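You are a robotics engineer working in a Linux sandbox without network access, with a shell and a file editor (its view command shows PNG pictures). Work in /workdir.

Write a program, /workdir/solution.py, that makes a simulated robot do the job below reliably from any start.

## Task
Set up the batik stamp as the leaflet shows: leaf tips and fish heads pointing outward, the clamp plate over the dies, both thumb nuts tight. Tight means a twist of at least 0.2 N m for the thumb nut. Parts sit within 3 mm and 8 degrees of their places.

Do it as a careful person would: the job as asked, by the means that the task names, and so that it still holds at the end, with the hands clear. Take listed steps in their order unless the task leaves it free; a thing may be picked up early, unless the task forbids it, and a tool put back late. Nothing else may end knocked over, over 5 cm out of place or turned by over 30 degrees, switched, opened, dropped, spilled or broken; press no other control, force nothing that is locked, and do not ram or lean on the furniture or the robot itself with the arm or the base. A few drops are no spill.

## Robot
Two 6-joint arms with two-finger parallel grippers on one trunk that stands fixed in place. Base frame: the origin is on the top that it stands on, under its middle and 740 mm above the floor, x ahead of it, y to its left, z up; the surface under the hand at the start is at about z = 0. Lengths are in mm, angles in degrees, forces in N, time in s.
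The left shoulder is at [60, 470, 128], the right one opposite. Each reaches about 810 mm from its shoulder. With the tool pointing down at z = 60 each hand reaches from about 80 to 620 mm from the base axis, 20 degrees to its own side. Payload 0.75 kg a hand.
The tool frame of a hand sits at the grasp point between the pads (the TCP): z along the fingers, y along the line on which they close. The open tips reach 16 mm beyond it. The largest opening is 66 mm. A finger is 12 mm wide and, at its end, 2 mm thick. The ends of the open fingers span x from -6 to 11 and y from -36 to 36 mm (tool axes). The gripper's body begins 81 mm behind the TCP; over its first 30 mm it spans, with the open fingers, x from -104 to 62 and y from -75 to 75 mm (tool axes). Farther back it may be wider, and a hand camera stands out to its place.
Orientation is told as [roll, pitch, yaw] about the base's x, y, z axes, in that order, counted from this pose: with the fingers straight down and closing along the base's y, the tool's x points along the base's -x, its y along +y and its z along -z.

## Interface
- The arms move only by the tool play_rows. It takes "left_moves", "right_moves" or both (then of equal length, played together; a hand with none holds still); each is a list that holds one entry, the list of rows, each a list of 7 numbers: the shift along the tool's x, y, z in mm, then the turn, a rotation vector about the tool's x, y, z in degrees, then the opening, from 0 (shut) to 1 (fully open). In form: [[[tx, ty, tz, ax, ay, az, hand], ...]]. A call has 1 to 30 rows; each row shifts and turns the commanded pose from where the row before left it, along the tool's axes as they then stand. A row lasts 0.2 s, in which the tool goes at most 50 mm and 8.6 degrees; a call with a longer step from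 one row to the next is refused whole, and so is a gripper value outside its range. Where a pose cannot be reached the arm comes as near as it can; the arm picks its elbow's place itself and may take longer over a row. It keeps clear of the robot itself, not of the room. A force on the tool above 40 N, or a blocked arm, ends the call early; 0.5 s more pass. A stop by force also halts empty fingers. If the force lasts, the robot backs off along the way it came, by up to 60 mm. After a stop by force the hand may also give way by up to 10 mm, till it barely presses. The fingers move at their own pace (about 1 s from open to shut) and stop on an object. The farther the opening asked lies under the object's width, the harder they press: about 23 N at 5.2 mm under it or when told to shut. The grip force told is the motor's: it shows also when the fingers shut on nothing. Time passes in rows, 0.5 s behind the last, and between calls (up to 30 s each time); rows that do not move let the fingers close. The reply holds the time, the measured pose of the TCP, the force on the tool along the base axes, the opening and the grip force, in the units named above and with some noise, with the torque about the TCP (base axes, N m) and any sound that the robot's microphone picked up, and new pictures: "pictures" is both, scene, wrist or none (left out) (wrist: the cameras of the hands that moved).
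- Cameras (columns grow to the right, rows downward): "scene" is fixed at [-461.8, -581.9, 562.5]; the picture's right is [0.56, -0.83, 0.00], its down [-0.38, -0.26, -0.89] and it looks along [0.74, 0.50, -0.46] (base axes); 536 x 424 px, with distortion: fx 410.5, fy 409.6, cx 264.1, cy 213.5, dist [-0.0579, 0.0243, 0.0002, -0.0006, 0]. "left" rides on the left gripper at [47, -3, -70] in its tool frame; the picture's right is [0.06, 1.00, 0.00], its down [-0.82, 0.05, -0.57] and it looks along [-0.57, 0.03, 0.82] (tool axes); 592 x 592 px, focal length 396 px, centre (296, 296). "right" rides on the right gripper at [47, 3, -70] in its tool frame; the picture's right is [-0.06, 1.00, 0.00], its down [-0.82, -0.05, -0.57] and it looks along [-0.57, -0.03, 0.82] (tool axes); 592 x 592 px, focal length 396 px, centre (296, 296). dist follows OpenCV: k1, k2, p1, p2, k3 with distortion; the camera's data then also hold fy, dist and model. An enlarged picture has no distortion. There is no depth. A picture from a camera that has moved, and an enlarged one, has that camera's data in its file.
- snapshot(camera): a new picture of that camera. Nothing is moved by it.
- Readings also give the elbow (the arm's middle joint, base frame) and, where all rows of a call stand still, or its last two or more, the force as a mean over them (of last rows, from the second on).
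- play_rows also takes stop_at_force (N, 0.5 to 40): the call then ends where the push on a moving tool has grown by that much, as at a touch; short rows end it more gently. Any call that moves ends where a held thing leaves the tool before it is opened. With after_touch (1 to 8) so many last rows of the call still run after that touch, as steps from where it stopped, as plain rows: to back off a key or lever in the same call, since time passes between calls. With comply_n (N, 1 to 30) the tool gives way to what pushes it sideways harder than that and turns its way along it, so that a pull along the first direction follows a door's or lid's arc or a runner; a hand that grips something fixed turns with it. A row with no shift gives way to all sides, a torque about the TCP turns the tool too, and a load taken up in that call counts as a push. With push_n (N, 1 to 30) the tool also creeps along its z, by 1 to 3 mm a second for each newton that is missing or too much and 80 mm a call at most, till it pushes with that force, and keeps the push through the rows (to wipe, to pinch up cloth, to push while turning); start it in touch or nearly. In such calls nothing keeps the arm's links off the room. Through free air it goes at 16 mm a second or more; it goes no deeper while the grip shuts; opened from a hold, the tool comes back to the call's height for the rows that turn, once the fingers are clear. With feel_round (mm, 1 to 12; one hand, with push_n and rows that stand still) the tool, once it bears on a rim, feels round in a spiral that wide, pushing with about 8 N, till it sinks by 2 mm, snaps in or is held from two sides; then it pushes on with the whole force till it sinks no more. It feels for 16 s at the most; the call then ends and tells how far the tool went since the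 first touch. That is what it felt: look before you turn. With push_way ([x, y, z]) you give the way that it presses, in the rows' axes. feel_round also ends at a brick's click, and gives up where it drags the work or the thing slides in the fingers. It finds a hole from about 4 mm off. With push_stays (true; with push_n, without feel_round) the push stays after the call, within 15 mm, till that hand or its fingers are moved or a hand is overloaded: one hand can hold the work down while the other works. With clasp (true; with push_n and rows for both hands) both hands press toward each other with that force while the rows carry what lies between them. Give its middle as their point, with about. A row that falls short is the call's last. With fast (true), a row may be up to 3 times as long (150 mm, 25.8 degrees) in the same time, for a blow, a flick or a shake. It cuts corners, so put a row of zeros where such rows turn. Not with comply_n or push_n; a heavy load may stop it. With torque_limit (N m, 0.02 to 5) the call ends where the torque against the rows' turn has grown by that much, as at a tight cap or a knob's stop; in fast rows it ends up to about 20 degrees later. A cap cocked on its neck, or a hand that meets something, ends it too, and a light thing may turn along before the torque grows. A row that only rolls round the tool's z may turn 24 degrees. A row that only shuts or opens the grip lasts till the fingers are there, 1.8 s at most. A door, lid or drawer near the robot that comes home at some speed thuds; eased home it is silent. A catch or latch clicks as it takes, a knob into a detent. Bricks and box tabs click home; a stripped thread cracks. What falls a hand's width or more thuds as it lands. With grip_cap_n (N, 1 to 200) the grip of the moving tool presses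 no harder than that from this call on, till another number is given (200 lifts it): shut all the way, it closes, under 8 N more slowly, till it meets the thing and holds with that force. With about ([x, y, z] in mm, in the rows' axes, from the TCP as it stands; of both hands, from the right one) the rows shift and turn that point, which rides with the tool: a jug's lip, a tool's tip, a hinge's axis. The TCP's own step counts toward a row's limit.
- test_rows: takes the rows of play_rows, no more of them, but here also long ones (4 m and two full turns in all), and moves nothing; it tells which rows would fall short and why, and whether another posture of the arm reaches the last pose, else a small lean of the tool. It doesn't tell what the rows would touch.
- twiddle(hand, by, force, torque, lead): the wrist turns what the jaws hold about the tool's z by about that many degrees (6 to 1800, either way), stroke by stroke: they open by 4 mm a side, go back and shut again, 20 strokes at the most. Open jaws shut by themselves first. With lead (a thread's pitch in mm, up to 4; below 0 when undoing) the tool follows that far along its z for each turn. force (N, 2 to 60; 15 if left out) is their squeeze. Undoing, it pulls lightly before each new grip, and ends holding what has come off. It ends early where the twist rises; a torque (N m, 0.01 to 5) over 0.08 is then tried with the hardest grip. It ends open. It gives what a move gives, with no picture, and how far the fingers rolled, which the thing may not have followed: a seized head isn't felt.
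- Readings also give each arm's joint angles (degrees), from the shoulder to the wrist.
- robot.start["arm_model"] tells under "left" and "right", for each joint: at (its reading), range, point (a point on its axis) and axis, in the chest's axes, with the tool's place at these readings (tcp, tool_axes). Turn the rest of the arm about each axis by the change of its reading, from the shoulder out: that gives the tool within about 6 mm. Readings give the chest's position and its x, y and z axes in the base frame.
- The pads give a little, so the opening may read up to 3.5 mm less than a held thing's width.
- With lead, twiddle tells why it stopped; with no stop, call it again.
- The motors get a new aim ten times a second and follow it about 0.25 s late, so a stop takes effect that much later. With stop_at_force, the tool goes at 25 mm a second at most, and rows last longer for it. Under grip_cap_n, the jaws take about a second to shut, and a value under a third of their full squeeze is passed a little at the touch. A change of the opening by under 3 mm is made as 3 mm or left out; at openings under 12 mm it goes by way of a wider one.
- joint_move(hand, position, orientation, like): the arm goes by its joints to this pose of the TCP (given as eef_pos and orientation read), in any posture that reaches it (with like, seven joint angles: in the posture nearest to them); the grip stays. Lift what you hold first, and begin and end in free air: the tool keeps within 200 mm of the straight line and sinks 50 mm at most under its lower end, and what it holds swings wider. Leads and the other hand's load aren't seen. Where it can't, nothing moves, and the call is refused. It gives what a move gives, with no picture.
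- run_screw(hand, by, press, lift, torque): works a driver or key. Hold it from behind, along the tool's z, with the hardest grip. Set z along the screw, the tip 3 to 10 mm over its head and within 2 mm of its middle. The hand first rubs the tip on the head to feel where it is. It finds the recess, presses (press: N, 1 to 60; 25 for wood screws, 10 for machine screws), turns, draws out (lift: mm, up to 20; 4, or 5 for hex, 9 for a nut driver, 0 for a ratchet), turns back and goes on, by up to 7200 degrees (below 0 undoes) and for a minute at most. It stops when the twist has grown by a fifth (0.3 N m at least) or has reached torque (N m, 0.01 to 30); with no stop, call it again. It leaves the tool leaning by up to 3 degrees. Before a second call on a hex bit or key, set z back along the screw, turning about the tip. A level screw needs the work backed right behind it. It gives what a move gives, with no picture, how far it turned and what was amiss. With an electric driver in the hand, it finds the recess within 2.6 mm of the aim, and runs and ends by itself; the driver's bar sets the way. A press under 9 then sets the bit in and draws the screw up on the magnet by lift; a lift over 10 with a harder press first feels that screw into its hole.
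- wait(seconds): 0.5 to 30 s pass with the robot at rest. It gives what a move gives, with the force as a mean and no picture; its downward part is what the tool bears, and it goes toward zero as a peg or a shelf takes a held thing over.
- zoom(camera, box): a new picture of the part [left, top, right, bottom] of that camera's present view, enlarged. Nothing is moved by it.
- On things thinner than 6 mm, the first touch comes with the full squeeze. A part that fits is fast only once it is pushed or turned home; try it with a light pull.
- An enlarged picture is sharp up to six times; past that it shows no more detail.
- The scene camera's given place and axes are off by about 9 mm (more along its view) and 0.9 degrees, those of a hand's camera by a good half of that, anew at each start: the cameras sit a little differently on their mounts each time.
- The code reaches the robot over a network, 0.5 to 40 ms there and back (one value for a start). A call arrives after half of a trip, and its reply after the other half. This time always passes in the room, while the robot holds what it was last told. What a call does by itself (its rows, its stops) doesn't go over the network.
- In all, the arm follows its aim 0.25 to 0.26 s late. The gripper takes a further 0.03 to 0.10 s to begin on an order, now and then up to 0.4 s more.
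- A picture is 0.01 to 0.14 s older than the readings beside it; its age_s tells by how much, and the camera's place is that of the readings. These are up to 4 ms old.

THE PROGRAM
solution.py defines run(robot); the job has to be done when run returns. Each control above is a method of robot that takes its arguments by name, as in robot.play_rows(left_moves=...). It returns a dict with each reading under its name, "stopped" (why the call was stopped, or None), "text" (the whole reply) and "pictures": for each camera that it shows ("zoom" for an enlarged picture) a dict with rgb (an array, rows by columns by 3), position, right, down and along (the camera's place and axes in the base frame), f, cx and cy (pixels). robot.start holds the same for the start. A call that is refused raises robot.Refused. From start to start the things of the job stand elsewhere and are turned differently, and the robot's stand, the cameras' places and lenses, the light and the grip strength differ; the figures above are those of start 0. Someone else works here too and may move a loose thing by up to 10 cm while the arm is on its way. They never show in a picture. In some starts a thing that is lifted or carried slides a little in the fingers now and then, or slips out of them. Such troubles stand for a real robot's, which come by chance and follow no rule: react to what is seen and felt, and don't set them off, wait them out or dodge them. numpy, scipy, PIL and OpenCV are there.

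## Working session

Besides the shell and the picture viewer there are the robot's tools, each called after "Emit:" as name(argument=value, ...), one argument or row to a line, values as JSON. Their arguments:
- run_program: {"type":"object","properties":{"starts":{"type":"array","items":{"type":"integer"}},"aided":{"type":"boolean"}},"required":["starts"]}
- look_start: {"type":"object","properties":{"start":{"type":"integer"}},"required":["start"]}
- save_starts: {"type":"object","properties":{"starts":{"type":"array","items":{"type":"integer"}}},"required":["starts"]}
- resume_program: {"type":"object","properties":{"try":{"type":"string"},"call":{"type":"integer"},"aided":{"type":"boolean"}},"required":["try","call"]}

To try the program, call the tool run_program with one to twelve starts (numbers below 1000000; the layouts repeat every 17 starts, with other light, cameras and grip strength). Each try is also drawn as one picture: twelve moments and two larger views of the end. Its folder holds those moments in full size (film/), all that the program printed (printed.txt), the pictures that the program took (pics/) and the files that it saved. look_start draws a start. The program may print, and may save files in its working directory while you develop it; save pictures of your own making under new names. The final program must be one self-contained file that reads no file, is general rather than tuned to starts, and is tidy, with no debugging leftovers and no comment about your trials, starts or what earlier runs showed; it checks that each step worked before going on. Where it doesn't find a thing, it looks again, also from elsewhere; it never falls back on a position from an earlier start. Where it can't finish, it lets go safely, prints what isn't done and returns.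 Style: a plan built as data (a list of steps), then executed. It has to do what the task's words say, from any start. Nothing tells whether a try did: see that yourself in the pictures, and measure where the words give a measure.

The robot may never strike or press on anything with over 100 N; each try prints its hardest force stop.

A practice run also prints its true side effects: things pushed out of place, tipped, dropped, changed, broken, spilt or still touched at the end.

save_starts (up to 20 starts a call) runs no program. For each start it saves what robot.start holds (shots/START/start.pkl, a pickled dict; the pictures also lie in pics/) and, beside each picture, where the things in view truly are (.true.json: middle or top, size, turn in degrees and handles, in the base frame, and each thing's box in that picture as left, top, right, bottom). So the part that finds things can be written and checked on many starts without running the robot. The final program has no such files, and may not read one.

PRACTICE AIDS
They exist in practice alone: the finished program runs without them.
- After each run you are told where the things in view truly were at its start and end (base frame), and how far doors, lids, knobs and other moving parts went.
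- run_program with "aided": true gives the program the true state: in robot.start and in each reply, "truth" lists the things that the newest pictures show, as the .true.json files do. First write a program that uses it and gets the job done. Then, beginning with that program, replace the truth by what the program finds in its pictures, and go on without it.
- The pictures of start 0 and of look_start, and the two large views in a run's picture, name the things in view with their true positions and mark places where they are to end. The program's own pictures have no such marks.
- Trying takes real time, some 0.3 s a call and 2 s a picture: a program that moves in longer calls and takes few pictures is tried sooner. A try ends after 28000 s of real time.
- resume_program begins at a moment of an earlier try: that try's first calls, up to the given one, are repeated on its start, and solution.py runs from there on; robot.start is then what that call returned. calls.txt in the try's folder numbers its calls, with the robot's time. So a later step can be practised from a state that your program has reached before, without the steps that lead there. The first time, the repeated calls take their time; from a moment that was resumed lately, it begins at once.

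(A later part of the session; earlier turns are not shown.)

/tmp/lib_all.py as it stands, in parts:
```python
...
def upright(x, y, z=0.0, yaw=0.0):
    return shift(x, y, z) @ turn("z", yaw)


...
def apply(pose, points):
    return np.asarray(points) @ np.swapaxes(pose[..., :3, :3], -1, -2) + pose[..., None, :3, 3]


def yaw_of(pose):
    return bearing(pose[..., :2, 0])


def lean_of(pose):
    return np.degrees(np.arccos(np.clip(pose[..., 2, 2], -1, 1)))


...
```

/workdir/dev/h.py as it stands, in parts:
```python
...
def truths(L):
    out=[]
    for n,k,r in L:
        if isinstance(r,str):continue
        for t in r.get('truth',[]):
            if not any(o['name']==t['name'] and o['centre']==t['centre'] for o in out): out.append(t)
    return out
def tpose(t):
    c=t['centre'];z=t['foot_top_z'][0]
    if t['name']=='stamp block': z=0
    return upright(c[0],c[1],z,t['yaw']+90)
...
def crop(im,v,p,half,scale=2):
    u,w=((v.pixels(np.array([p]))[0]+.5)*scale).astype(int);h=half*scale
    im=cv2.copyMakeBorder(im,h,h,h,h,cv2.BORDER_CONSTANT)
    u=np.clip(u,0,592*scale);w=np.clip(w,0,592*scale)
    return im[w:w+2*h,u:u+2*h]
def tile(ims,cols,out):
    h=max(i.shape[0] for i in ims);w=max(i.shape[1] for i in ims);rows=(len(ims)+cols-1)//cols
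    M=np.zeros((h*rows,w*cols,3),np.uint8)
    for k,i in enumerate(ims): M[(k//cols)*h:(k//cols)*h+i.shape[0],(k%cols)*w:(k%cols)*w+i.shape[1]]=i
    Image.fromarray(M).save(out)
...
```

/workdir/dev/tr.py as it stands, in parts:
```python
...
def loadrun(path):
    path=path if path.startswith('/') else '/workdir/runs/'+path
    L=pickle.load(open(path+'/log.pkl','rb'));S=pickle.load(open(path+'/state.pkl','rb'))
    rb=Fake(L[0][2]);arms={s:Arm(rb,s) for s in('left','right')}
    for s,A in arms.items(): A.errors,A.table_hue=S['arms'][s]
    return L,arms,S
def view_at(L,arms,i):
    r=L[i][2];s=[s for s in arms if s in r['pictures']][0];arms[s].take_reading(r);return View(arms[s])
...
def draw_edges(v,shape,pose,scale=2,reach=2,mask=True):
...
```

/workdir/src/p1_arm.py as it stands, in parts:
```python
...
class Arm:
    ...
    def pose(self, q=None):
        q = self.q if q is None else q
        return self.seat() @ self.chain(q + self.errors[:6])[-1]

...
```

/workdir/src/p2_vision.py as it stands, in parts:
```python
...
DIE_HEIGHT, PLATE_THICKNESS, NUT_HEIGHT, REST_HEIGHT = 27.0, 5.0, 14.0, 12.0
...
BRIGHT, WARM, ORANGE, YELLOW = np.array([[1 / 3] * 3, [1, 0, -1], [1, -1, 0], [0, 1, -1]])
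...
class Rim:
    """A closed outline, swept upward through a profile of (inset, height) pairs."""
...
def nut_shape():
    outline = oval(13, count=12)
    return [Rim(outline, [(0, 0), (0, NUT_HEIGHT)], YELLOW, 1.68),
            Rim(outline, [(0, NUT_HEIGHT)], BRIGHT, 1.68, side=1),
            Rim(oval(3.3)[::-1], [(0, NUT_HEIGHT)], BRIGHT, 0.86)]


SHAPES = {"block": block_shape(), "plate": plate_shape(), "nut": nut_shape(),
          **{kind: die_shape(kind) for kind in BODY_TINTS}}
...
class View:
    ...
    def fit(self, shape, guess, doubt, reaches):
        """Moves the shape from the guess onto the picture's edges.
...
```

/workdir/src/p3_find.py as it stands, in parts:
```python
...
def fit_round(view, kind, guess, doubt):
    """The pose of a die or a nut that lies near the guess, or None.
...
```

```bash
cd /workdir/dev; python tr.py 016_start21 228 | cut -c1-200; python - <<'E'
from tr import *
L,arms,S=loadrun('016_start21')
print(L[252][1]); print(L[252][2]['text'][:1500]); print([k for k in L[252][2]])
for t in L[253][2].get('truth',[]): print(t)
ims=[]
for i in (232,241,243,249,253,266,268):
    if not L[i][2].get('pictures'): print(i,'none');continue
    v=view_at(L,arms,i); ims.append(np.uint8(v.rgb))
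tile(ims,4,'/tmp/m.png')
E
```

```text
228 play_ r 12 t448 [ 273.8 -193.4   93.1] [ 53.2  16.1  99.6  -2.5  64.8 -37.3] o 30.8 F [-3.1 -4.8 20.2]   
229 play_ r 2 t449 [ 272.7 -191.9   85.3] [ 53.3  17.3  99.7  -2.1  64.3 -37.3] o 30.8 F [-2.4 -2.1 14.9]   
230 play_ r 1 t450 [ 272.5 -193.7   77.9] [ 53.3  18.3 100.   -2.6  64.  -37.2] o 39.7 F [0.6 1.3 3.2]   
231 play_ r 6 t452 [ 272.  -194.7  122.7] [ 53.4  14.9  95.   -2.6  72.8 -37.2] o 39.7 F [-0.5  0.2 -5.3]   
232 play_ r 1 t452 [ 272.1 -194.6  123. ] [ 53.3  14.9  95.   -2.6  72.8 -37.3] o 39.7 F [-0.6 -1.4 -5.5] P  
233 play_ r 13 t456 [ 224.7 -275.8   64.6] [ 50.7   1.7 122.8  -2.8  54.9  33.5] o 65.6 F [0.7 1.4 3.5]   
234 play_ r 1 t456 [ 224.7 -275.8   64.4] [ 50.7   1.7 122.8  -2.8  54.9  33.6] o 65.6 F [0.9 1.4 4.1] P  
235 play_ r 5 t458 [ 229.4 -273.8   33.5] [ 50.7   5.2 126.6  -3.7  44.9  32.8] o 40.8 F [2.2 1.5 4. ]   
236 play_ r 11 t461 [ 226.8 -273.5   29.3] [ 50.9   5.7 127.2  -3.3  44.   31.9] o 40.8 F [-1.3  0.1 -1.1]   
237 play_ r 11 t464 [ 228.7 -273.9   29.9] [ 50.9   5.7 127.   -4.   44.1  32.7] o 40.8 F [ 0.  -1.5 -1.9]   
238 play_ r 4 t465 [ 226.2 -275.6   20. ] [ 50.8   8.  126.9  -3.5  43.9  32.3] o 40.8 F [-1.6 -3.5  1.5]   
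239 play_ r 1 t466 [ 225.6 -276.5   19.1] [ 50.9   8.2 126.9  -3.7  44.1  32.3] o 24.3 F [-3.5 -5.1  0.9]   
240 play_ r 5 t468 [ 226.  -275.7   54.9] [ 50.9   2.8 123.9  -3.4  52.2  31.9] o 24.3 F [-0.9  0.5 -6. ]   
241 play_ r 1 t468 [ 226.1 -275.6   55.1] [ 50.9   2.8 123.9  -3.4  52.3  31.9] o 24.3 F [-1.4  0.6 -6.1] P  
242 play_ r 9 t471 [ 271.6 -200.8  137.3] [52.2 12.2 95.4 -1.5 73.7 34.3] o 24.3 F [-4.3 -6.5 -2.3]   
243 play_ r 1 t472 [ 271.7 -200.6  137.4] [52.2 12.3 95.3 -1.5 73.7 34.3] o 24.3 F [-4.  -7.5 -3.4] P  
244 play_ r 4 t473 [ 273.1 -198.8  120.2] [52.5 12.3 98.8 -2.1 67.9 37.6] o 24.3 F [2.7 1.5 3.3]   
245 play_ r 11 t476 [ 270.5 -199.1  114.5] [52.7 12.5 99.7 -1.9 67.  37.2] o 24.3 F [ 0.6 -0.2 -1.8]   
246 play_ r 11 t478 [ 270.4 -200.4  114.5] [52.7 12.4 99.8 -2.1 67.1 37.4] o 24.3 F [-1.3 -1.9 -2.5]   
247 play_ r 11 t481 [ 271.5 -199.   114.9] [52.5 12.5 99.6 -1.7 66.9 37. ] o 24.3 F [ 0.2  0.8 -1.6]   
248 play_ r 11 t484 [ 270.9 -199.1  115.2] [52.6 12.4 99.6 -1.8 67.1 37.4] o 24.3 F [-0.9 -0.8 -2.1]   
249 play_ r 1 t485 [ 270.9 -199.1  115.3] [52.6 12.4 99.6 -1.8 67.1 37.4] o 24.3 F [-1.  -0.4 -0.4] P  
250 play_ r 5 t486 [ 270.6 -200.   109.4] [52.6 13.4 99.7 -1.9 67.2 37.4] o 24.3 F [-3.2 -5.3  6.5]   
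251 play_ r 1 t487 [ 270.3 -200.2  104.1] [52.7 14.3 99.6 -2.  67.2 37.5] o 24.3 F [-0.8 -3.5  2.8]   
252 twidd r 0 t532 [ 269.6 -193.4   92.4] [ 52.7  16.3  99.6  -0.6  65.6 175.2] o 19.4 F [-3.6  3.4  3. ]  the grip shut on nothing 
253 play_ r 1 t534 [ 269.3 -194.3   92.1] [ 52.8  16.2  99.6  -0.8  65.8 175.4] o 20.5 F [-2.2  3.4  3.7] P  
254 play_ r 1 t535 [ 274.8 -198.1   91.9] [ 52.   16.3  99.6  -1.5  65.7 175.4] o 33.8 F [0.5 2.  2.2]   
255 play_ r 6 t536 [ 278.5 -203.1  132.6] [ 51.6  13.7  94.6  -2.5  74.2 173.7] o 33.5 F [-1.8  0.2 -5. ]   
256 play_ r 1 t537 [ 278.7 -203.   132.8] [ 51.6  13.6  94.6  -2.5  74.1 173.7] o 33.5 F [-1.2  1.  -4.3] P  
257 play_ r 22 t542 [  52.  -222.2   62.5] [ 92.9   1.4 123.8  -3.   55.1  81.1] o 65.9 F [1.3 1.3 3.4]   
258 play_ r 1 t543 [  52.  -222.2   62.2] [ 92.9   1.4 123.9  -3.   55.   81. ] o 65.9 F [0.7 1.  2.5] P  
259 play_ r 5 t545 [  51.1 -217.3   32.7] [ 93.4   5.  127.3  -3.8  45.5  86.6] o 41.0 F [1.8 1.6 3.2]   
260 play_ r 11 t547 [  48.7 -218.3   28.4] [ 93.8   5.7 127.7  -3.6  44.7  86.8] o 41.0 F [-1.1 -0.2 -2. ]   
261 play_ r 11 t550 [  47.6 -215.    30. ] [ 94.1   5.6 127.3  -3.7  44.5  87.3] o 41.0 F [ 0.1 -1.6  0. ]   
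262 play_ r 4 t552 [  47.7 -218.9   20.4] [ 94.1   7.8 127.3  -3.7  44.5  87.3] o 41.0 F [ 0.4 -3.7  0.3]   
263 play_ r 1 t552 [  47.7 -219.3   19.2] [ 94.    8.1 127.2  -3.6  44.6  87.2] o 41.0 F [ 1.9 -2.6  2.6]   
264 play_ r 1 t553 [  47.8 -219.2   18.7] [ 94.1   8.2 127.2  -3.7  44.5  87.3] o 24.3 F [ 0.8 -3.1  0. ]   
265 play_ r 5 t555 [  47.8 -219.3   55.1] [ 94.1   2.6 124.3  -3.5  52.9  87.2] o 24.3 F [-0.3 -0.9 -6. ]   
266 play_ r 1 t556 [  47.6 -219.2   55.5] [ 94.1   2.6 124.3  -3.5  52.9  87.2] o 24.3 F [-0.4  0.7 -5. ] P  
267 play_ r 21 t560 [270.5  -0.5 137.7] [66.2 45.3 46.2 -1.3 88.1 51.6] o 24.3 F [-2.8 -7.3 -1.2]   
268 play_ r 1 t561 [270.6  -0.5 137.5] [66.2 45.3 46.3 -1.3 88.1 51.5] o 24.3 F [-2.9 -6.8 -1.6] P  
{'hand': 'right', 'by': 720, 'force': 15, 'torque': 0.3, 'lead': 1.5}
clock: 532.3
left_eef_pos: [282.5, 415.0, 291.9]
left_orientation: [-1.7, -1.3, -1.5]
left_ft_force: [-0.3, -0.1, 0.1]
left_mean force: [0.16, 0.02, 0.01]
left_ft_torque: [-0.01, -0.01, -0.02]
left_opening: 65.6
left_gripper_force: 0.0
left_joint angles: [12.6, -24.3, 0.0, 101.6, 1.5, 101.1, 11.4]
left_elbow: [-6.9, 485.0, 426.0]
right_eef_pos: [273.8, -192.2, 91.1]
right_orientation: [0.4, -1.5, -122.3]
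right_ft_force: [-3.6, 3.4, 3.0]
right_mean force: [-2.85, 3.75, 3.48]
right_ft_torque: [-0.17, 0.05, 0.06]
right_opening: 19.4
right_gripper_force: 12.6
right_joint angles: [52.7, 5.0, 0.0, 110.9, -0.6, 65.5, 175.2]
right_elbow: [112.0, -402.0, 422.0]
chest position: [-0.0, -0.0, 127.9]
chest axes: [[1.0, 0.0, 0.0], [0.0, 1.0, 0.0], [0.0, 0.0, 1.0]]
fingers rolled: 110.0
strokes: 2
stopped: the grip shut on nothing
['stopped', 'text', 'clock', 'left_eef_pos', 'left_orientation', 'left_ft_force', 'left_mean force', 'left_ft_torque', 'left_opening', 'left_gripper_force', 'left_joint angles', 'left_elbow', 'right_eef_pos', 'right_orientation', 'right_ft_force', 'right_mean force', 'right_ft_torque', 'right_opening', 'right_gripper_force', 'right_joint angles', 'right_elbow', 'chest position', 'chest axes', 'fingers rolled', 'strokes', 'truth', 'pictures']
{'name': 'flower die', 'centre': [275.0, -100.0, 80.0], 'size': [40.0, 40.0, 27.0], 'yaw': 1.0, 'tilt': 0, 'foot_top_z': [66.0, 93.0]}
{'name': 'leaf die', 'centre': [327.0, -100.0, 80.0], 'size': [40.0, 40.0, 27.0], 'yaw': -90.0, 'tilt': 0, 'foot_top_z': [66.0, 93.0]}
{'name': 'fish die', 'centre': [301.0, -145.0, 80.0], 'size': [40.0, 40.0, 27.0], 'yaw': -150.0, 'tilt': 0, 'foot_top_z': [66.0, 93.0]}
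{'name': 'leaf die', 'centre': [249.0, -146.0, 80.0], 'size': [40.0, 40.0, 27.0], 'yaw': 151.0, 'tilt': 0, 'foot_top_z': [66.0, 93.0]}
{'name': 'fish die', 'centre': [223.0, -101.0, 80.0], 'size': [40.0, 40.0, 27.0], 'yaw': 90.0, 'tilt': 0, 'foot_top_z': [66.0, 93.0]}
{'name': 'leaf die', 'centre': [249.0, -56.0, 80.0], 'size': [40.0, 40.0, 27.0], 'yaw': 30.0, 'tilt': 0, 'foot_top_z': [66.0, 93.0]}
{'name': 'fish die', 'centre': [301.0, -55.0, 80.0], 'size': [40.0, 40.0, 27.0], 'yaw': -29.0, 'tilt': 0, 'foot_top_z': [66.0, 93.0]}
{'name': 'clamp plate', 'centre': [275.0, -100.0, 73.0], 'size': [232.0, 158.0, 5.0], 'yaw': -89.0, 'tilt': 0, 'foot_top_z': [70.0, 75.0]}
{'name': 'thumb nut', 'centre': [50.0, -220.0, 7.0], 'size': [26.0, 26.0, 14.0], 'yaw': -6.0, 'tilt': 0, 'foot_top_z': [0.0, 14.0]}
{'name': 'thumb nut', 'centre': [270.0, -192.0, 88.0], 'size': [26.0, 26.0, 14.0], 'yaw': -125.0, 'tilt': 90, 'foot_top_z': [72.0, 103.0]}
{'name': 'stamp block', 'centre': [275.0, -100.0, 45.0], 'size': [232.0, 158.0, 79.0], 'yaw': -90.0, 'tilt': 0, 'foot_top_z': [6.0, 85.0]}
{'name': 'plate rest', 'centre': [377.0, -396.0, 6.0], 'size': [130.0, 110.0, 12.0], 'yaw': -80.0, 'tilt': 0, 'foot_top_z': [0.0, 12.0]}
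{'name': 'star die', 'centre': [302.0, 94.0, 14.0], 'size': [40.0, 40.0, 27.0], 'yaw': -50.0, 'tilt': 0, 'foot_top_z': [0.0, 27.0]}
{'name': 'star die', 'centre': [300.0, 236.0, 14.0], 'size': [40.0, 40.0, 27.0], 'yaw': -80.0, 'tilt': 0, 'foot_top_z': [0.0, 27.0]}
{'name': 'leaflet', 'centre': [625.0, -115.0, 133.0], 'size': [420.0, 193.0, 265.0], 'yaw': -95.0, 'tilt': 0, 'foot_top_z': [0.0, 265.0]}
```

View /tmp/m.png

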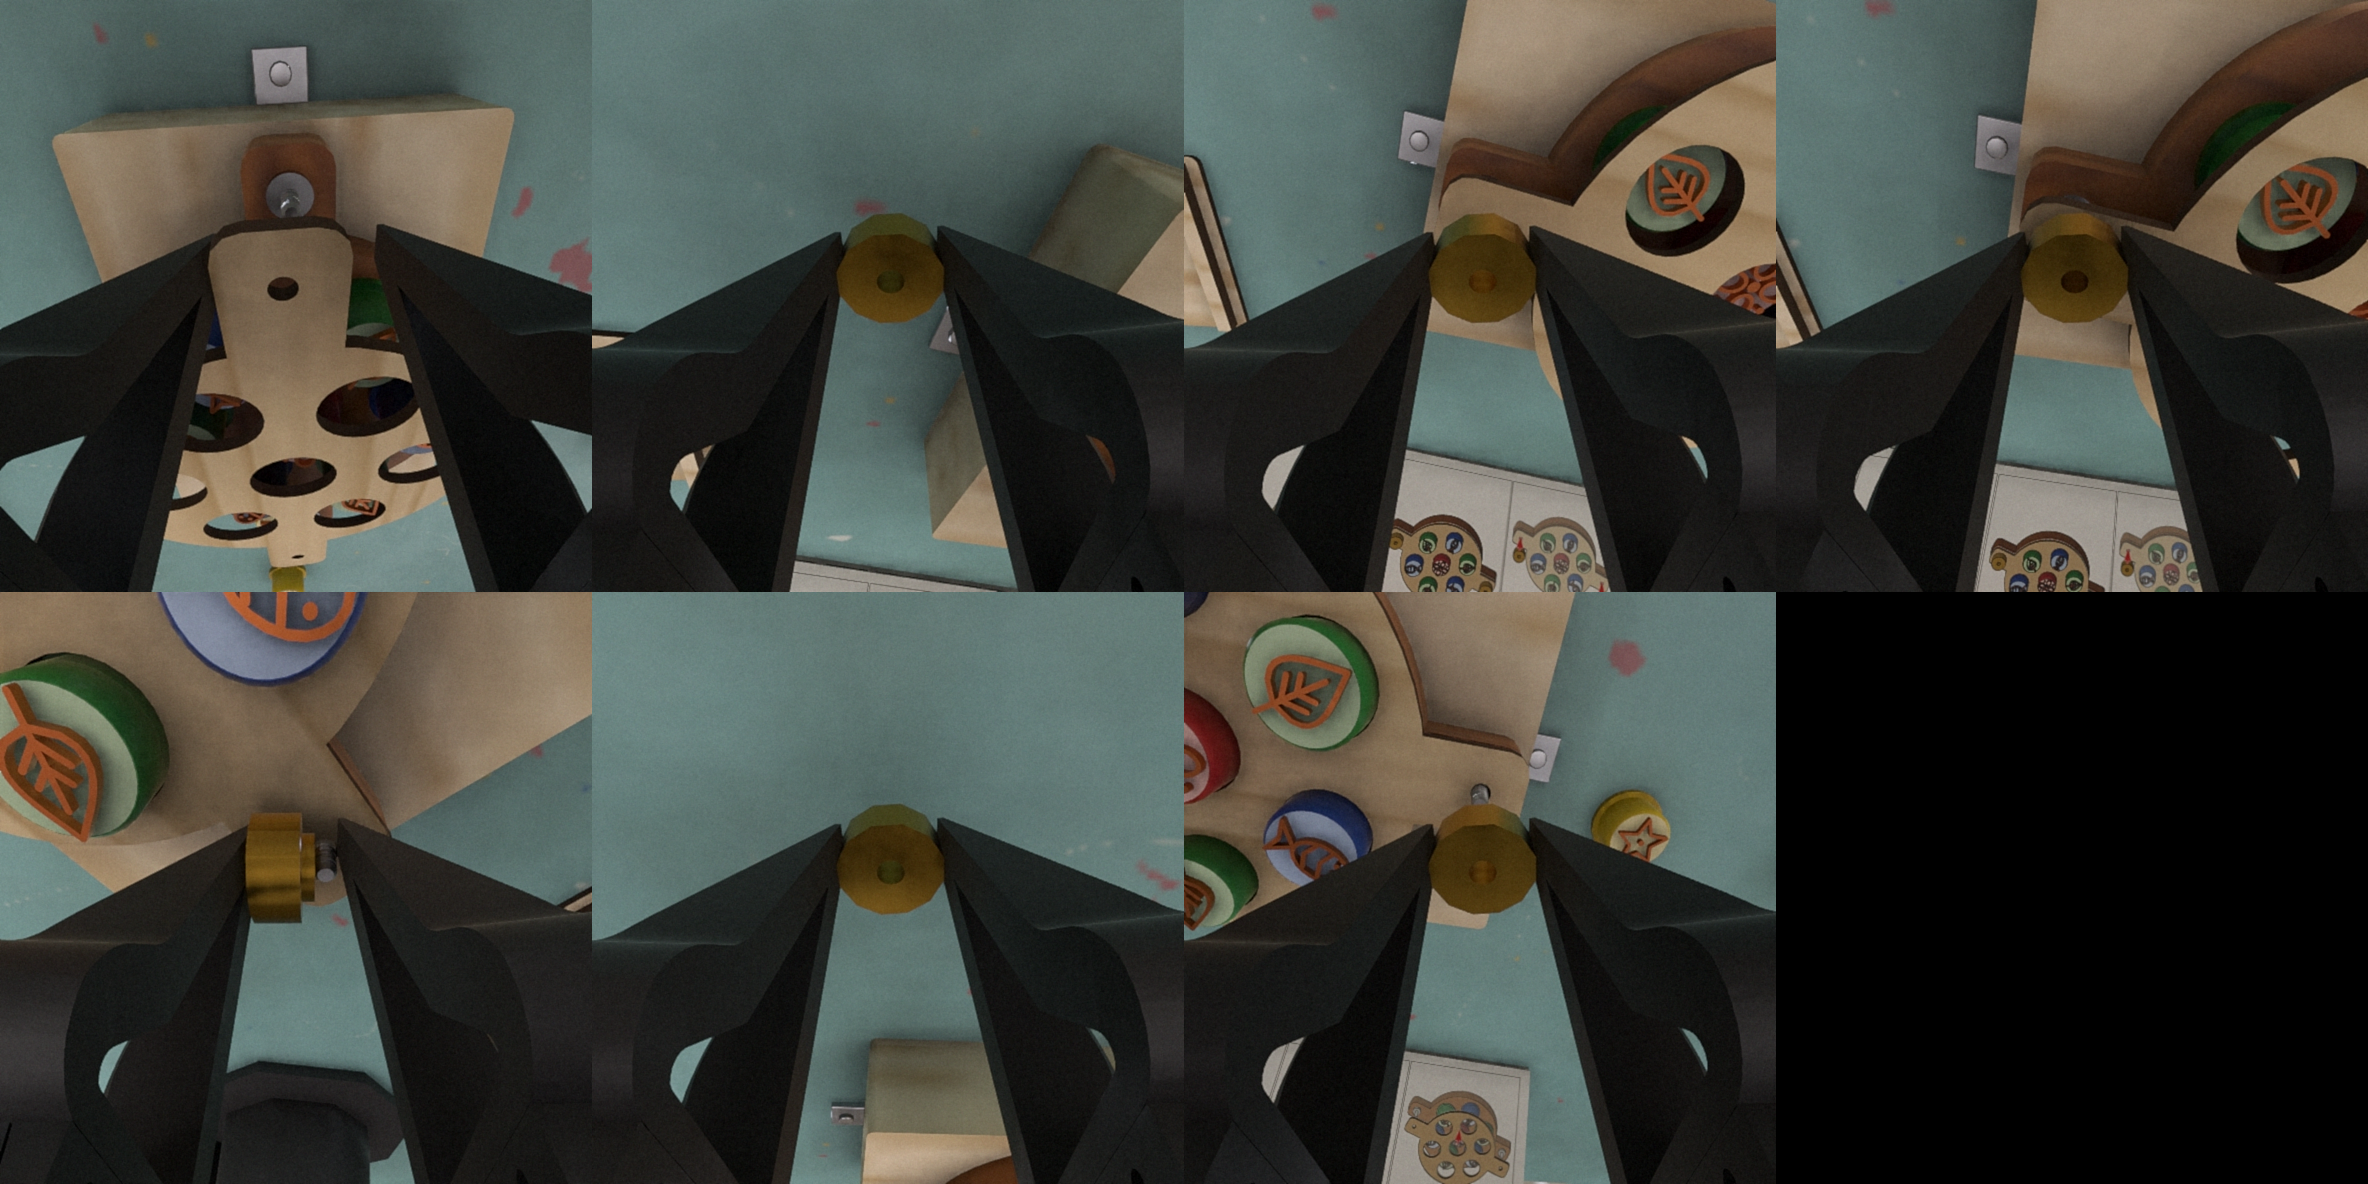

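```bash
cd /workdir/dev; python tr.py 016_start21 208 232 | cut -c1-200; python - <<'E'
from tr import *
L,arms,S=loadrun('016_start21')
for i in range(205,len(L)):
    r=L[i][2]
    for t in r.get('truth',[]):
        if t['name'] in('clamp plate',) or (t['name']=='thumb nut' and t['centre'][2]>10) or (t['name']=='fish die' and i<235 and t['centre'][2]!=80): print(i,t['name'],t['centre'],t['yaw'],t['tilt'],t['foot_top_z'])
E
grep -n -A12 "STEP clamp" ../runs/016_start21/notes.txt | cut -c1-200; ls ../runs/016_start21/film
```

```text
208 play_ r 1 t408 [ 295.8 -142.1  143. ] [  60.2   20.4   84.4  -13.2   72.7 -103.8] o 65.6 F [ 1.6  3.2 -1.9] P  
209 play_ r 14 t412 [ 391.8 -491.    67.4] [  -2.2   14.5  106.8   -3.3   58.1 -101.8] o 65.6 F [ 8.5  0.4 -0.6]   
210 play_ r 1 t412 [ 391.2 -490.9   67.4] [  -2.2   14.4  106.9   -3.3   58.1 -101.8] o 65.6 F [ 7.4  0.5 -1.3] P  
211 play_ r 5 t414 [ 395. -489.   39.] [  -2.3   17.   110.    -2.6   50.3 -102.5] o 47.8 F [2.3 1.3 3.6]   
212 play_ r 11 t417 [ 394.5 -489.7   34.8] [  -2.2   17.3  110.6   -3.    49.2 -102.5] o 47.8 F [-1.1 -1.4  1.2]   
213 play_ r 11 t420 [ 393.1 -487.7   33.1] [  -2.    17.5  110.8   -2.7   49.2 -102.2] o 47.8 F [-0.8  1.3 -0.8]   
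214 play_ r 4 t421 [ 391.2 -487.6   24.9] [  -2.1   18.9  110.8   -2.6   49.  -102.3] o 47.8 F [-1.8  0.8  2. ]   
215 play_ r 1 t422 [ 391.1 -487.6   24.4] [  -2.1   19.   110.8   -2.6   49.1 -102.3] o 47.8 F [-1.2  1.3  3.1]   
216 play_ r 1 t423 [ 389.1 -487.5   22.3] [  -2.    19.3  110.8   -2.7   49.4 -102.2] o 47.8 F [-3.8  0.6  1.3]   
217 play_ r 1 t424 [ 389.1 -487.5   22.3] [  -2.    19.3  110.8   -2.7   49.4 -102.2] o 30.8 F [-4.1 -0.3  0.6]   
218 play_ r 6 t426 [ 389.4 -487.7   57.2] [  -2.    15.2  108.1   -2.7   56.2 -102.2] o 30.8 F [-0.8  0.4 -5.7]   
219 play_ r 1 t426 [ 389.6 -487.8   57.4] [  -2.    15.3  108.    -2.7   56.3 -102.2] o 30.8 F [-1.6  1.3 -5.2] P  
220 play_ r 20 t431 [ 274.2 -191.4  129.7] [ 53.3  13.2  95.7  -2.5  70.7 -37.3] o 30.8 F [ 4.6  4.2 -0.6]   
221 play_ r 1 t432 [ 274.1 -191.5  129.7] [ 53.3  13.2  95.7  -2.5  70.7 -37.3] o 30.8 F [ 5.3  4.9 -1. ] P  
222 play_ r 4 t433 [ 272.9 -191.9  115.5] [ 53.4  12.5  99.5  -2.4  65.3 -37.1] o 30.8 F [ 5.   7.4 -0.6]   
223 play_ r 11 t436 [ 271.4 -193.5  114.4] [ 53.4  12.1 100.3  -2.3  64.7 -37.2] o 30.8 F [-2.7 -2.3 -1.3]   
224 play_ r 11 t439 [ 274.3 -191.6  113.9] [ 53.5  12.4  99.9  -2.8  64.3 -37.1] o 30.8 F [1.  1.7 0.7]   
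225 play_ r 11 t441 [ 272.  -192.2  112.6] [ 53.5  12.4 100.3  -2.4  64.3 -37. ] o 30.8 F [-3.1 -2.1 -0.5]   
226 play_ r 11 t444 [ 272.5 -193.1  111.8] [ 53.4  12.5 100.3  -2.5  64.3 -37.1] o 30.8 F [-0.4 -0.5 -1. ]   
227 play_ r 1 t445 [ 272.6 -193.   111.9] [ 53.4  12.5 100.3  -2.5  64.3 -37.2] o 30.8 F [-0.8 -0.5 -1.1] P  
228 play_ r 12 t448 [ 273.8 -193.4   93.1] [ 53.2  16.1  99.6  -2.5  64.8 -37.3] o 30.8 F [-3.1 -4.8 20.2]   
229 play_ r 2 t449 [ 272.7 -191.9   85.3] [ 53.3  17.3  99.7  -2.1  64.3 -37.3] o 30.8 F [-2.4 -2.1 14.9]   
230 play_ r 1 t450 [ 272.5 -193.7   77.9] [ 53.3  18.3 100.   -2.6  64.  -37.2] o 39.7 F [0.6 1.3 3.2]   
231 play_ r 6 t452 [ 272.  -194.7  122.7] [ 53.4  14.9  95.   -2.6  72.8 -37.2] o 39.7 F [-0.5  0.2 -5.3]   
205 fish die [303.0, -144.0, 90.0] -148.0 1 [76.0, 104.0]
205 clamp plate [377.0, -396.0, 15.0] -80.0 0 [12.0, 17.0]
206 fish die [305.0, -143.0, 86.0] -149.0 22 [65.0, 107.0]
206 clamp plate [377.0, -396.0, 15.0] -80.0 0 [12.0, 17.0]
207 fish die [305.0, -145.0, 87.0] -148.0 19 [65.0, 109.0]
207 clamp plate [377.0, -396.0, 15.0] -80.0 0 [12.0, 17.0]
208 fish die [305.0, -145.0, 87.0] -148.0 19 [65.0, 109.0]
208 clamp plate [377.0, -396.0, 15.0] -80.0 0 [12.0, 17.0]
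209 fish die [305.0, -145.0, 87.0] -148.0 19 [65.0, 109.0]
209 clamp plate [377.0, -396.0, 15.0] -80.0 0 [12.0, 17.0]
210 fish die [305.0, -145.0, 87.0] -148.0 19 [65.0, 109.0]
210 clamp plate [377.0, -396.0, 15.0] -80.0 0 [12.0, 17.0]
211 fish die [305.0, -145.0, 87.0] -148.0 19 [65.0, 109.0]
211 clamp plate [377.0, -396.0, 15.0] -80.0 0 [12.0, 17.0]
212 fish die [305.0, -145.0, 87.0] -148.0 19 [65.0, 109.0]
212 clamp plate [377.0, -396.0, 15.0] -80.0 0 [12.0, 17.0]
213 fish die [305.0, -145.0, 87.0] -148.0 19 [65.0, 109.0]
213 clamp plate [377.0, -396.0, 15.0] -80.0 0 [12.0, 17.0]
214 fish die [305.0, -145.0, 87.0] -148.0 19 [65.0, 109.0]
214 clamp plate [377.0, -396.0, 15.0] -80.0 0 [12.0, 17.0]
215 fish die [305.0, -145.0, 87.0] -148.0 19 [65.0, 109.0]
215 clamp plate [377.0, -396.0, 15.0] -80.0 0 [12.0, 17.0]
216 fish die [305.0, -145.0, 87.0] -148.0 19 [65.0, 109.0]
216 clamp plate [377.0, -396.0, 15.0] -80.0 0 [12.0, 17.0]
217 fish die [305.0, -145.0, 87.0] -148.0 19 [65.0, 109.0]
217 clamp plate [376.0, -396.0, 15.0] -80.0 0 [12.0, 17.0]
218 fish die [305.0, -145.0, 87.0] -148.0 19 [65.0, 109.0]
218 clamp plate [376.0, -396.0, 49.0] -80.0 0 [47.0, 52.0]
219 fish die [305.0, -145.0, 87.0] -148.0 19 [65.0, 109.0]
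219 clamp plate [377.0, -396.0, 49.0] -80.0 0 [47.0, 52.0]
220 fish die [305.0, -145.0, 87.0] -148.0 19 [65.0, 109.0]
220 clamp plate [277.0, -99.0, 121.0] -90.0 0 [118.0, 124.0]
221 fish die [305.0, -145.0, 87.0] -148.0 19 [65.0, 109.0]
221 clamp plate [277.0, -99.0, 121.0] -90.0 0 [118.0, 124.0]
222 fish die [305.0, -145.0, 87.0] -148.0 19 [65.0, 109.0]
222 clamp plate [276.0, -99.0, 110.0] -90.0 2 [102.0, 117.0]
223 fish die [305.0, -145.0, 87.0] -148.0 19 [65.0, 109.0]
223 clamp plate [274.0, -100.0, 109.0] -90.0 2 [101.0, 117.0]
224 fish die [305.0, -145.0, 87.0] -148.0 19 [65.0, 109.0]
224 clamp plate [277.0, -98.0, 109.0] -90.0 3 [99.0, 118.0]
225 fish die [305.0, -145.0, 87.0] -148.0 19 [65.0, 109.0]
225 clamp plate [275.0, -99.0, 107.0] -90.0 2 [99.0, 116.0]
226 fish die [305.0, -145.0, 87.0] -148.0 19 [65.0, 109.0]
226 clamp plate [275.0, -100.0, 106.0] -90.0 2 [98.0, 114.0]
227 fish die [305.0, -145.0, 87.0] -148.0 19 [65.0, 109.0]
227 clamp plate [275.0, -100.0, 106.0] -90.0 2 [98.0, 114.0]
228 fish die [305.0, -146.0, 86.0] -147.0 21 [63.0, 108.0]
228 clamp plate [276.0, -104.0, 112.0] -90.0 14 [80.0, 144.0]
229 fish die [306.0, -146.0, 86.0] -148.0 21 [63.0, 108.0]
229 clamp plate [276.0, -109.0, 123.0] -91.0 24 [70.0, 176.0]
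230 fish die [305.0, -145.0, 86.0] -148.0 20 [64.0, 108.0]
230 clamp plate [280.0, -98.0, 97.0] -91.0 2 [89.0, 104.0]
231 fish die [305.0, -145.0, 86.0] -148.0 18 [64.0, 107.0]
231 clamp plate [280.0, -97.0, 103.0] -91.0 9 [79.0, 127.0]
232 fish die [305.0, -145.0, 86.0] -148.0 18 [65.0, 107.0]
232 clamp plate [280.0, -97.0, 103.0] -91.0 9 [79.0, 127.0]
233 fish die [305.0, -145.0, 86.0] -148.0 17 [65.0, 107.0]
233 clamp plate [280.0, -99.0, 96.0] -92.0 0 [93.0, 98.0]
234 fish die [305.0, -145.0, 86.0] -148.0 17 [65.0, 107.0]
234 clamp plate [280.0, -99.0, 96.0] -92.0 0 [93.0, 98.0]
235 clamp plate [280.0, -99.0, 96.0] -92.0 0 [93.0, 98.0]
236 clamp plate [280.0, -99.0, 96.0] -92.0 0 [93.0, 98.0]
237 clamp plate [280.0, -99.0, 96.0] -92.0 0 [93.0, 98.0]
238 clamp plate [280.0, -99.0, 96.0] -92.0 0 [93.0, 98.0]
239 clamp plate [280.0, -99.0, 96.0] -92.0 0 [93.0, 98.0]
240 clamp plate [280.0, -99.0, 96.0] -92.0 0 [93.0, 98.0]
240 thumb nut [229.0, -276.0, 43.0] -56.0 0 [36.0, 50.0]
241 clamp plate [280.0, -99.0, 96.0] -92.0 0 [93.0, 98.0]
241 thumb nut [229.0, -276.0, 43.0] -56.0 0 [36.0, 50.0]
242 clamp plate [280.0, -99.0, 96.0] -92.0 0 [93.0, 98.0]
242 thumb nut [273.0, -201.0, 125.0] -58.0 3 [117.0, 133.0]
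243 clamp plate [280.0, -99.0, 96.0] -92.0 0 [93.0, 98.0]
243 thumb nut [274.0, -201.0, 125.0] -58.0 3 [117.0, 133.0]
244 clamp plate [280.0, -99.0, 96.0] -92.0 0 [93.0, 98.0]
244 thumb nut [276.0, -199.0, 108.0] -61.0 2 [101.0, 116.0]
245 clamp plate [282.0, -99.0, 97.0] -93.0 3 [87.0, 106.0]
245 thumb nut [273.0, -200.0, 103.0] -60.0 2 [95.0, 110.0]
246 clamp plate [282.0, -99.0, 97.0] -93.0 3 [87.0, 106.0]
246 thumb nut [273.0, -201.0, 103.0] -60.0 2 [95.0, 110.0]
247 clamp plate [282.0, -99.0, 97.0] -93.0 3 [87.0, 106.0]
247 thumb nut [274.0, -199.0, 103.0] -60.0 2 [95.0, 110.0]
248 clamp plate [282.0, -99.0, 96.0] -93.0 2 [89.0, 103.0]
248 thumb nut [273.0, -200.0, 103.0] -60.0 2 [96.0, 111.0]
249 clamp plate [282.0, -99.0, 96.0] -93.0 2 [89.0, 103.0]
249 thumb nut [273.0, -200.0, 103.0] -60.0 2 [96.0, 111.0]
250 clamp plate [282.0, -100.0, 99.0] -94.0 9 [74.0, 124.0]
250 thumb nut [273.0, -201.0, 98.0] -60.0 2 [90.0, 105.0]
251 clamp plate [281.0, -101.0, 99.0] -93.0 12 [67.0, 131.0]
251 thumb nut [273.0, -201.0, 92.0] -60.0 3 [84.0, 100.0]
252 clamp plate [275.0, -100.0, 73.0] -89.0 0 [70.0, 75.0]
252 thumb nut [270.0, -192.0, 88.0] -126.0 90 [72.0, 104.0]
253 clamp plate [275.0, -100.0, 73.0] -89.0 0 [70.0, 75.0]
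253 thumb nut [270.0, -192.0, 88.0] -125.0 90 [72.0, 103.0]
254 clamp plate [275.0, -100.0, 73.0] -89.0 0 [70.0, 75.0]
254 thumb nut [270.0, -192.0, 88.0] -125.0 90 [72.0, 103.0]
255 clamp plate [275.0, -100.0, 73.0] -89.0 0 [70.0, 75.0]
255 thumb nut [284.0, -190.0, 84.0] -118.0 25 [71.0, 98.0]
256 clamp plate [275.0, -100.0, 73.0] -89.0 0 [70.0, 75.0]
256 thumb nut [284.0, -190.0, 84.0] -118.0 25 [71.0, 98.0]
257 clamp plate [275.0, -100.0, 73.0] -89.0 0 [70.0, 75.0]
257 thumb nut [284.0, -190.0, 84.0] -118.0 25 [71.0, 98.0]
258 clamp plate [275.0, -100.0, 73.0] -89.0 0 [70.0, 75.0]
258 thumb nut [284.0, -190.0, 84.0] -118.0 25 [71.0, 98.0]
259 clamp plate [275.0, -100.0, 73.0] -89.0 0 [70.0, 75.0]
259 thumb nut [284.0, -190.0, 84.0] -118.0 25 [71.0, 98.0]
260 clamp plate [275.0, -100.0, 73.0] -89.0 0 [70.0, 75.0]
260 thumb nut [284.0, -190.0, 84.0] -118.0 25 [71.0, 98.0]
261 clamp plate [275.0, -100.0, 73.0] -89.0 0 [70.0, 75.0]
261 thumb nut [284.0, -190.0, 84.0] -118.0 25 [71.0, 98.0]
262 clamp plate [275.0, -100.0, 73.0] -89.0 0 [70.0, 75.0]
262 thumb nut [284.0, -190.0, 84.0] -118.0 25 [71.0, 98.0]
263 clamp plate [275.0, -100.0, 73.0] -89.0 0 [70.0, 75.0]
263 thumb nut [284.0, -190.0, 84.0] -118.0 25 [71.0, 98.0]
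264 clamp plate [275.0, -100.0, 73.0] -89.0 0 [70.0, 75.0]
264 thumb nut [284.0, -190.0, 84.0] -118.0 25 [71.0, 98.0]
265 clamp plate [275.0, -100.0, 73.0] -89.0 0 [70.0, 75.0]
265 thumb nut [50.0, -220.0, 43.0] -7.0 0 [36.0, 50.0]
265 thumb nut [284.0, -190.0, 84.0] -118.0 25 [71.0, 98.0]
266 clamp plate [275.0, -100.0, 73.0] -89.0 0 [70.0, 75.0]
266 thumb nut [50.0, -220.0, 44.0] -7.0 0 [37.0, 51.0]
266 thumb nut [284.0, -190.0, 84.0] -118.0 25 [71.0, 98.0]
267 clamp plate [275.0, -100.0, 73.0] -89.0 0 [70.0, 75.0]
267 thumb nut [272.0, -1.0, 126.0] 1.0 2 [118.0, 134.0]
267 thumb nut [284.0, -190.0, 84.0] -118.0 25 [71.0, 98.0]
268 clamp plate [275.0, -100.0, 73.0] -89.0 0 [70.0, 75.0]
268 thumb nut [272.0, -1.0, 126.0] 1.0 2 [118.0, 133.0]
268 thumb nut [284.0, -190.0, 84.0] -118.0 25 [71.0, 98.0]
51:208 STEP clamp plate
52-219 hold plate 30.80 [-0.87 -0.24 -0.04 -0.26 -0.11 -0.82] [-94.6   -0.78  11.69]
53-221 hold plate 30.80 [-0.17 -0.19  0.21 -0.13  0.15  0.14] [-94.42  -0.6   11.48]
54-226 hover 0.85
55-227 hold plate 30.80 [-0.08  0.19 -0.52  0.1   0.02 -0.05] [-94.61  -0.52  12.  ]
56-229 sunk 1.75 [ 0.02  1.1   1.75 -1.28  1.54 -0.17] [-2.4 -2.1 14.9]
57-232 plate [ 1.16 -0.22  1.2   5.77 -4.64 -0.97] 0.15
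58-232 STEP thumb nut
59-241 hold nut 24.30 [ 2.38  0.95 -2.88  0.04 -2.21 -3.12] [-2.82  0.65 21.99]
60-243 hold nut 24.30 [-0.51  0.02  0.32  0.03  0.78  2.86] [-2.32  0.83 21.69]
61-248 hover 0.56
62-249 hold nut 24.30 [ 0.13 -0.16  0.06  0.41 -1.17 -0.52] [-2.4   0.64 21.63]
63-251 sunk -0.59 [-0.19 -0.57  7.41 -0.03 -0.89 -0.7 ] [-0.8 -3.5  2.8]
00_0s.png
01_32s.png
02_65s.png
03_88s.png
04_117s.png
05_153s.png
06_182s.png
07_229s.png
08_287s.png
09_363s.png
10_449s.png
11_561s.png
```

```bash
cd /workdir/dev; sed -n 1,50p ../runs/016_start21/notes.txt | cut -c1-170; python tr.py 016_start21 196 209 | cut -c1-200
```

```text
0 STEP get the bearings
61 STEP flower die
70 hold flower 32.70 [ 0.71  0.14 -0.27 -0.12 -0.11  0.15] [ 5.94  0.97 23.28]
72 hold flower 32.70 [-0.33 -0.6   0.27 -0.05  0.05 -0.13] [ 5.37  0.49 23.19]
75 hover 0.76
76 hold flower 32.70 [ 0.08  0.08 -0.21  0.17 -0.02  0.13] [ 5.5   0.59 23.37]
78 sunk 0.78 [-0.43  0.89  0.78  0.99  0.35  0.13] [-2.5  8.2  0.9]
81 die flower [-0.38  0.62  0.3  -0.19 -0.07  0.25]
81 STEP leaf die
89 hold leaf 32.70 [-0.91 -1.55  0.03  0.11  0.07 -0.14] [ 5.42  0.98 23.32]
91 hold leaf 32.70 [-0.56  0.76 -0.58  0.06 -0.14 -0.05] [ 4.67  0.6  24.05]
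93 hover 0.97
94 hold leaf 32.70 [ 0.01  0.08  0.36 -0.07 -0.07 -0.12] [ 4.57  0.53 23.7 ]
96 sunk 2.03 [ 0.88  0.31  2.03 -0.03 -0.71 -0.22] [-3.   4.3  1.1]
99 die leaf [ 0.55  0.43 -0.11  0.04  0.2  -0.5 ]
99 STEP leaf die
109 hold leaf 32.70 [-0.67 -0.21 -0.6  -0.13 -0.22  0.16] [-3.5   0.68 21.81]
111 hold leaf 32.70 [ 1.46 -0.37  0.56  0.25  0.37 -0.04] [-1.94  0.26 21.78]
116 hover 1.15
117 hold leaf 32.70 [-0.26 -0.33  0.07 -0.08 -0.15 -0.06] [-1.98  0.68 21.69]
119 sunk 9.79 [ 0.02 -1.05  9.79  0.15 -0.42  0.1 ] [ 0.8 -1.6 10.2]
122 die leaf [ 0.2  -0.73  0.45  0.04  0.15 -0.72]
122 STEP leaf die
132 hold leaf 32.70 [-1.61 -2.1   0.04  0.03  0.31 -0.44] [ 1.14  1.36 23.3 ]
134 hold leaf 32.70 [-0.01  0.28 -0.24 -0.09  0.02 -0.11] [ 0.99  1.13 23.54]
137 hover 0.91
138 hold leaf 32.70 [ 0.06  0.03  0.12  0.11 -0.09 -0.08] [ 1.02  1.08 23.42]
143 sunk 0.71 [ 0.22  0.09  0.71  0.15 -1.43 -0.12] [-2.8 -5.8  4.7]
146 die leaf [ 0.15 -0.04  0.16  0.07  0.2  -0.38]
146 STEP fish die
155 hold fish 32.70 [ 0.38  0.36 -0.26 -0.08  0.03 -0.12] [-2.51  0.77 23.89]
157 hold fish 32.70 [-0.85 -1.58 -0.15 -0.   -0.04 -0.04] [-1.75 -0.81 24.33]
159 hover 0.95
160 hold fish 32.70 [ 0.09  0.23  0.11 -0.07  0.02  0.06] [-1.8  -0.58 24.19]
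162 sunk 3.58 [ 0.05  0.28  3.58  0.06 -0.31  0.19] [-3.5  5.5 -0.8]
165 die fish [0.03 0.02 0.68 0.01 0.07 0.1 ]
165 STEP fish die
175 hold fish 32.70 [ 0.2   0.27 -0.86  0.03  0.1   0.06] [-1.19  1.03 22.78]
177 hold fish 32.70 [-1.09  0.04  0.24 -0.07 -0.06 -0.03] [-0.21  0.52 22.88]
181 hover 0.91
182 hold fish 32.70 [ 0.18 -0.32 -0.04 -0.08  0.05 -0.  ] [-0.52  0.33 22.82]
184 sunk 0.65 [ 0.47 -1.29  0.65 -0.85 -0.06 -0.3 ] [-3.2 14.6 -0.4]
187 die fish [ 0.48 -0.62  0.95 -0.18  0.03 -0.43]
187 STEP fish die
197 hold fish 32.70 [-0.26  0.43 -0.6   0.29  0.11 -1.57] [ 1.4  -0.41 21.35]
200 hold fish 32.70 [-1.08 -1.24  0.49  0.08  0.22 -0.08] [-0.13 -0.35 20.58]
202 hover 0.88
203 hold fish 32.70 [ 0.36  0.48  0.25 -0.01 -0.21 -0.13] [ 0.49 -0.42 20.44]
205 sunk 11.02 [ 0.75  1.96 11.02  0.09 -0.57  0.09] [-4.1 -7.9 16.2]
208 die fish None
196 play_ r 6 t385 [448.5 -45.9  50.2] [ 45.7  59.   38.5   5.2  77.3 126.2] o 32.7 F [ 3.4  3.2 -4. ]   
197 play_ r 1 t386 [448.7 -45.8  50.6] [ 45.7  59.   38.5   5.1  77.3 126.2] o 32.7 F [ 0.4 -0.3 -4.4] P  
198 play_ r 30 t393 [ 339.6 -100.7  158.8] [ 55.9  26.9  72.   -7.6  71.9 -33.2] o 32.7 F [7.  9.8 1.5]   
199 play_ r 11 t395 [ 294.7 -141.   127. ] [  60.3   21.    86.7  -13.1   69.4 -103. ] o 32.7 F [5.7 8.6 0.2]   
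200 play_ r 1 t396 [ 294.4 -141.1  127. ] [  60.3   20.9   86.8  -13.1   69.3 -103. ] o 32.7 F [ 4.7  8.5 -0.4] P  
201 play_ r 4 t398 [ 294.6 -140.6  111.3] [  60.3   21.1   89.7  -13.5   64.8 -102.1] o 32.7 F [0.4 1.5 3.7]   
202 play_ r 11 t400 [ 295.1 -141.9  104. ] [  60.1   21.7   90.4  -13.4   63.9 -102.1] o 32.7 F [2.7 3.4 0.9]   
203 play_ r 1 t401 [ 295.1 -142.   104. ] [  60.1   21.7   90.4  -13.4   63.9 -102.1] o 32.7 F [2.1 4.2 1.1] P  
204 play_ r 7 t403 [ 295.9 -142.8   97.2] [  60.    22.7   90.3  -13.6   64.  -102.1] o 32.7 F [-1.8 -3.7 14.3]   
205 play_ r 2 t404 [ 296.1 -142.6   97.1] [  60.1   23.    90.1  -13.9   64.4 -102.1] o 32.7 F [-4.1 -7.9 16.2]   
206 play_ r 1 t405 [ 295.7 -142.6   97.2] [  60.2   23.    90.   -13.8   64.6 -102.1] o 41.6 F [-0.8 -1.8 -0.8]   
207 play_ r 7 t407 [ 295.4 -143.3  140.8] [  60.2   20.6   84.5  -13.3   73.  -103.7] o 41.6 F [-0.7 -0.7 -5.2]   
208 play_ r 1 t408 [ 295.8 -142.1  143. ] [  60.2   20.4   84.4  -13.2   72.7 -103.8] o 65.6 F [ 1.6  3.2 -1.9] P  
```

```bash
cd /workdir; python - <<'E'
import re
p='src/p2_vision.py';s=open(p).read()
s=s.replace("return [Rim(outline, [(0, 0), (0, NUT_HEIGHT)], YELLOW, 1.68),","return [Rim(outline, [(5, 0), (0, 3), (0, NUT_HEIGHT)], YELLOW, 1.68),")
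open(p,'w').write(s)
E
cd dev; cat > n1.py <<'E'
from tr import *
L,arms,S=loadrun('016_start21');ims=[]
B=S['block'];Bt=tpose([t for t in truths(L) if t['name']=='stamp block'][0])
for i in (234,241,243,249,258,266,268):
    v=view_at(L,arms,i);A=v.arm
    T=A.pose();p=apply(T,[(0,0,11)])[0];g=upright(p[0],p[1],p[2]-9,yaw_of(T)+15)
    t=min([t for t in L[i][2]['truth'] if t['name']=='thumb nut'],key=lambda t:norm(t['centre']-p))
    tp=apply(B@inv(Bt),[t['centre']])[0]
    if A.opening>40: g=upright(tp[0],tp[1],0);p=tp
    P=fit_round(v,'nut',g,(4,4,4) if A.opening<40 else (7,.3,.3))
    if P is None: print(i,'none');P=g
    m=v.fit(SHAPES['nut'],P,[4,4,4,4,4,4],[2,2])
    print(i,m.found,round(m.share,2),'hold',(inv(T)@P)[:3,3],'mid-truth',apply(P,[(0,0,7)])[0]-tp,'lean %.1f'%lean_of(P),t['tilt'],np.sqrt(np.diag(inv(m.information+np.eye(6)*1e-3))))
    ims.append(crop(draw_edges(v,SHAPES['nut'],P,3),v,p,80,3))
tile(ims,4,'/tmp/m.png')
E
python n1.py
```

```text
234 82 0.89 hold [-0.86 -0.97 64.09] mid-truth [0.63 0.36 0.32] lean 0.1 0 [0.15 0.13 0.28 0.62 0.42 0.87]
241 47 0.73 hold [-0.14  0.9  19.13] mid-truth [ 0.27 -0.05  0.01] lean 0.5 0 [0.15 0.14 0.18 0.63 0.61 1.03]
243 45 0.71 hold [ 0.41  1.06 18.71] mid-truth [-0.32 -0.21  0.69] lean 3.7 3 [0.16 0.15 0.19 0.7  0.63 1.06]
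249 51 0.81 hold [ 0.47  0.85 18.59] mid-truth [0.21 0.35 0.68] lean 2.0 2 [0.14 0.14 0.19 0.61 0.44 1.07]
258 80 0.87 hold [ 3.76  5.35 62.09] mid-truth [ 0.33 -0.05  0.07] lean 0.1 0 [0.13 0.14 0.27 0.65 0.42 0.86]
266 46 0.73 hold [ 0.76  0.89 18.3 ] mid-truth [-0.    0.03  0.18] lean 0.8 0 [0.16 0.14 0.19 0.62 0.61 1.06]
268 none
268 41 0.64 hold [-0.23 -0.17 20.  ] mid-truth [ 1.15 -0.78 -1.52] lean 0.0 2 [0.19 0.15 0.2  0.7  0.8  1.05]
```

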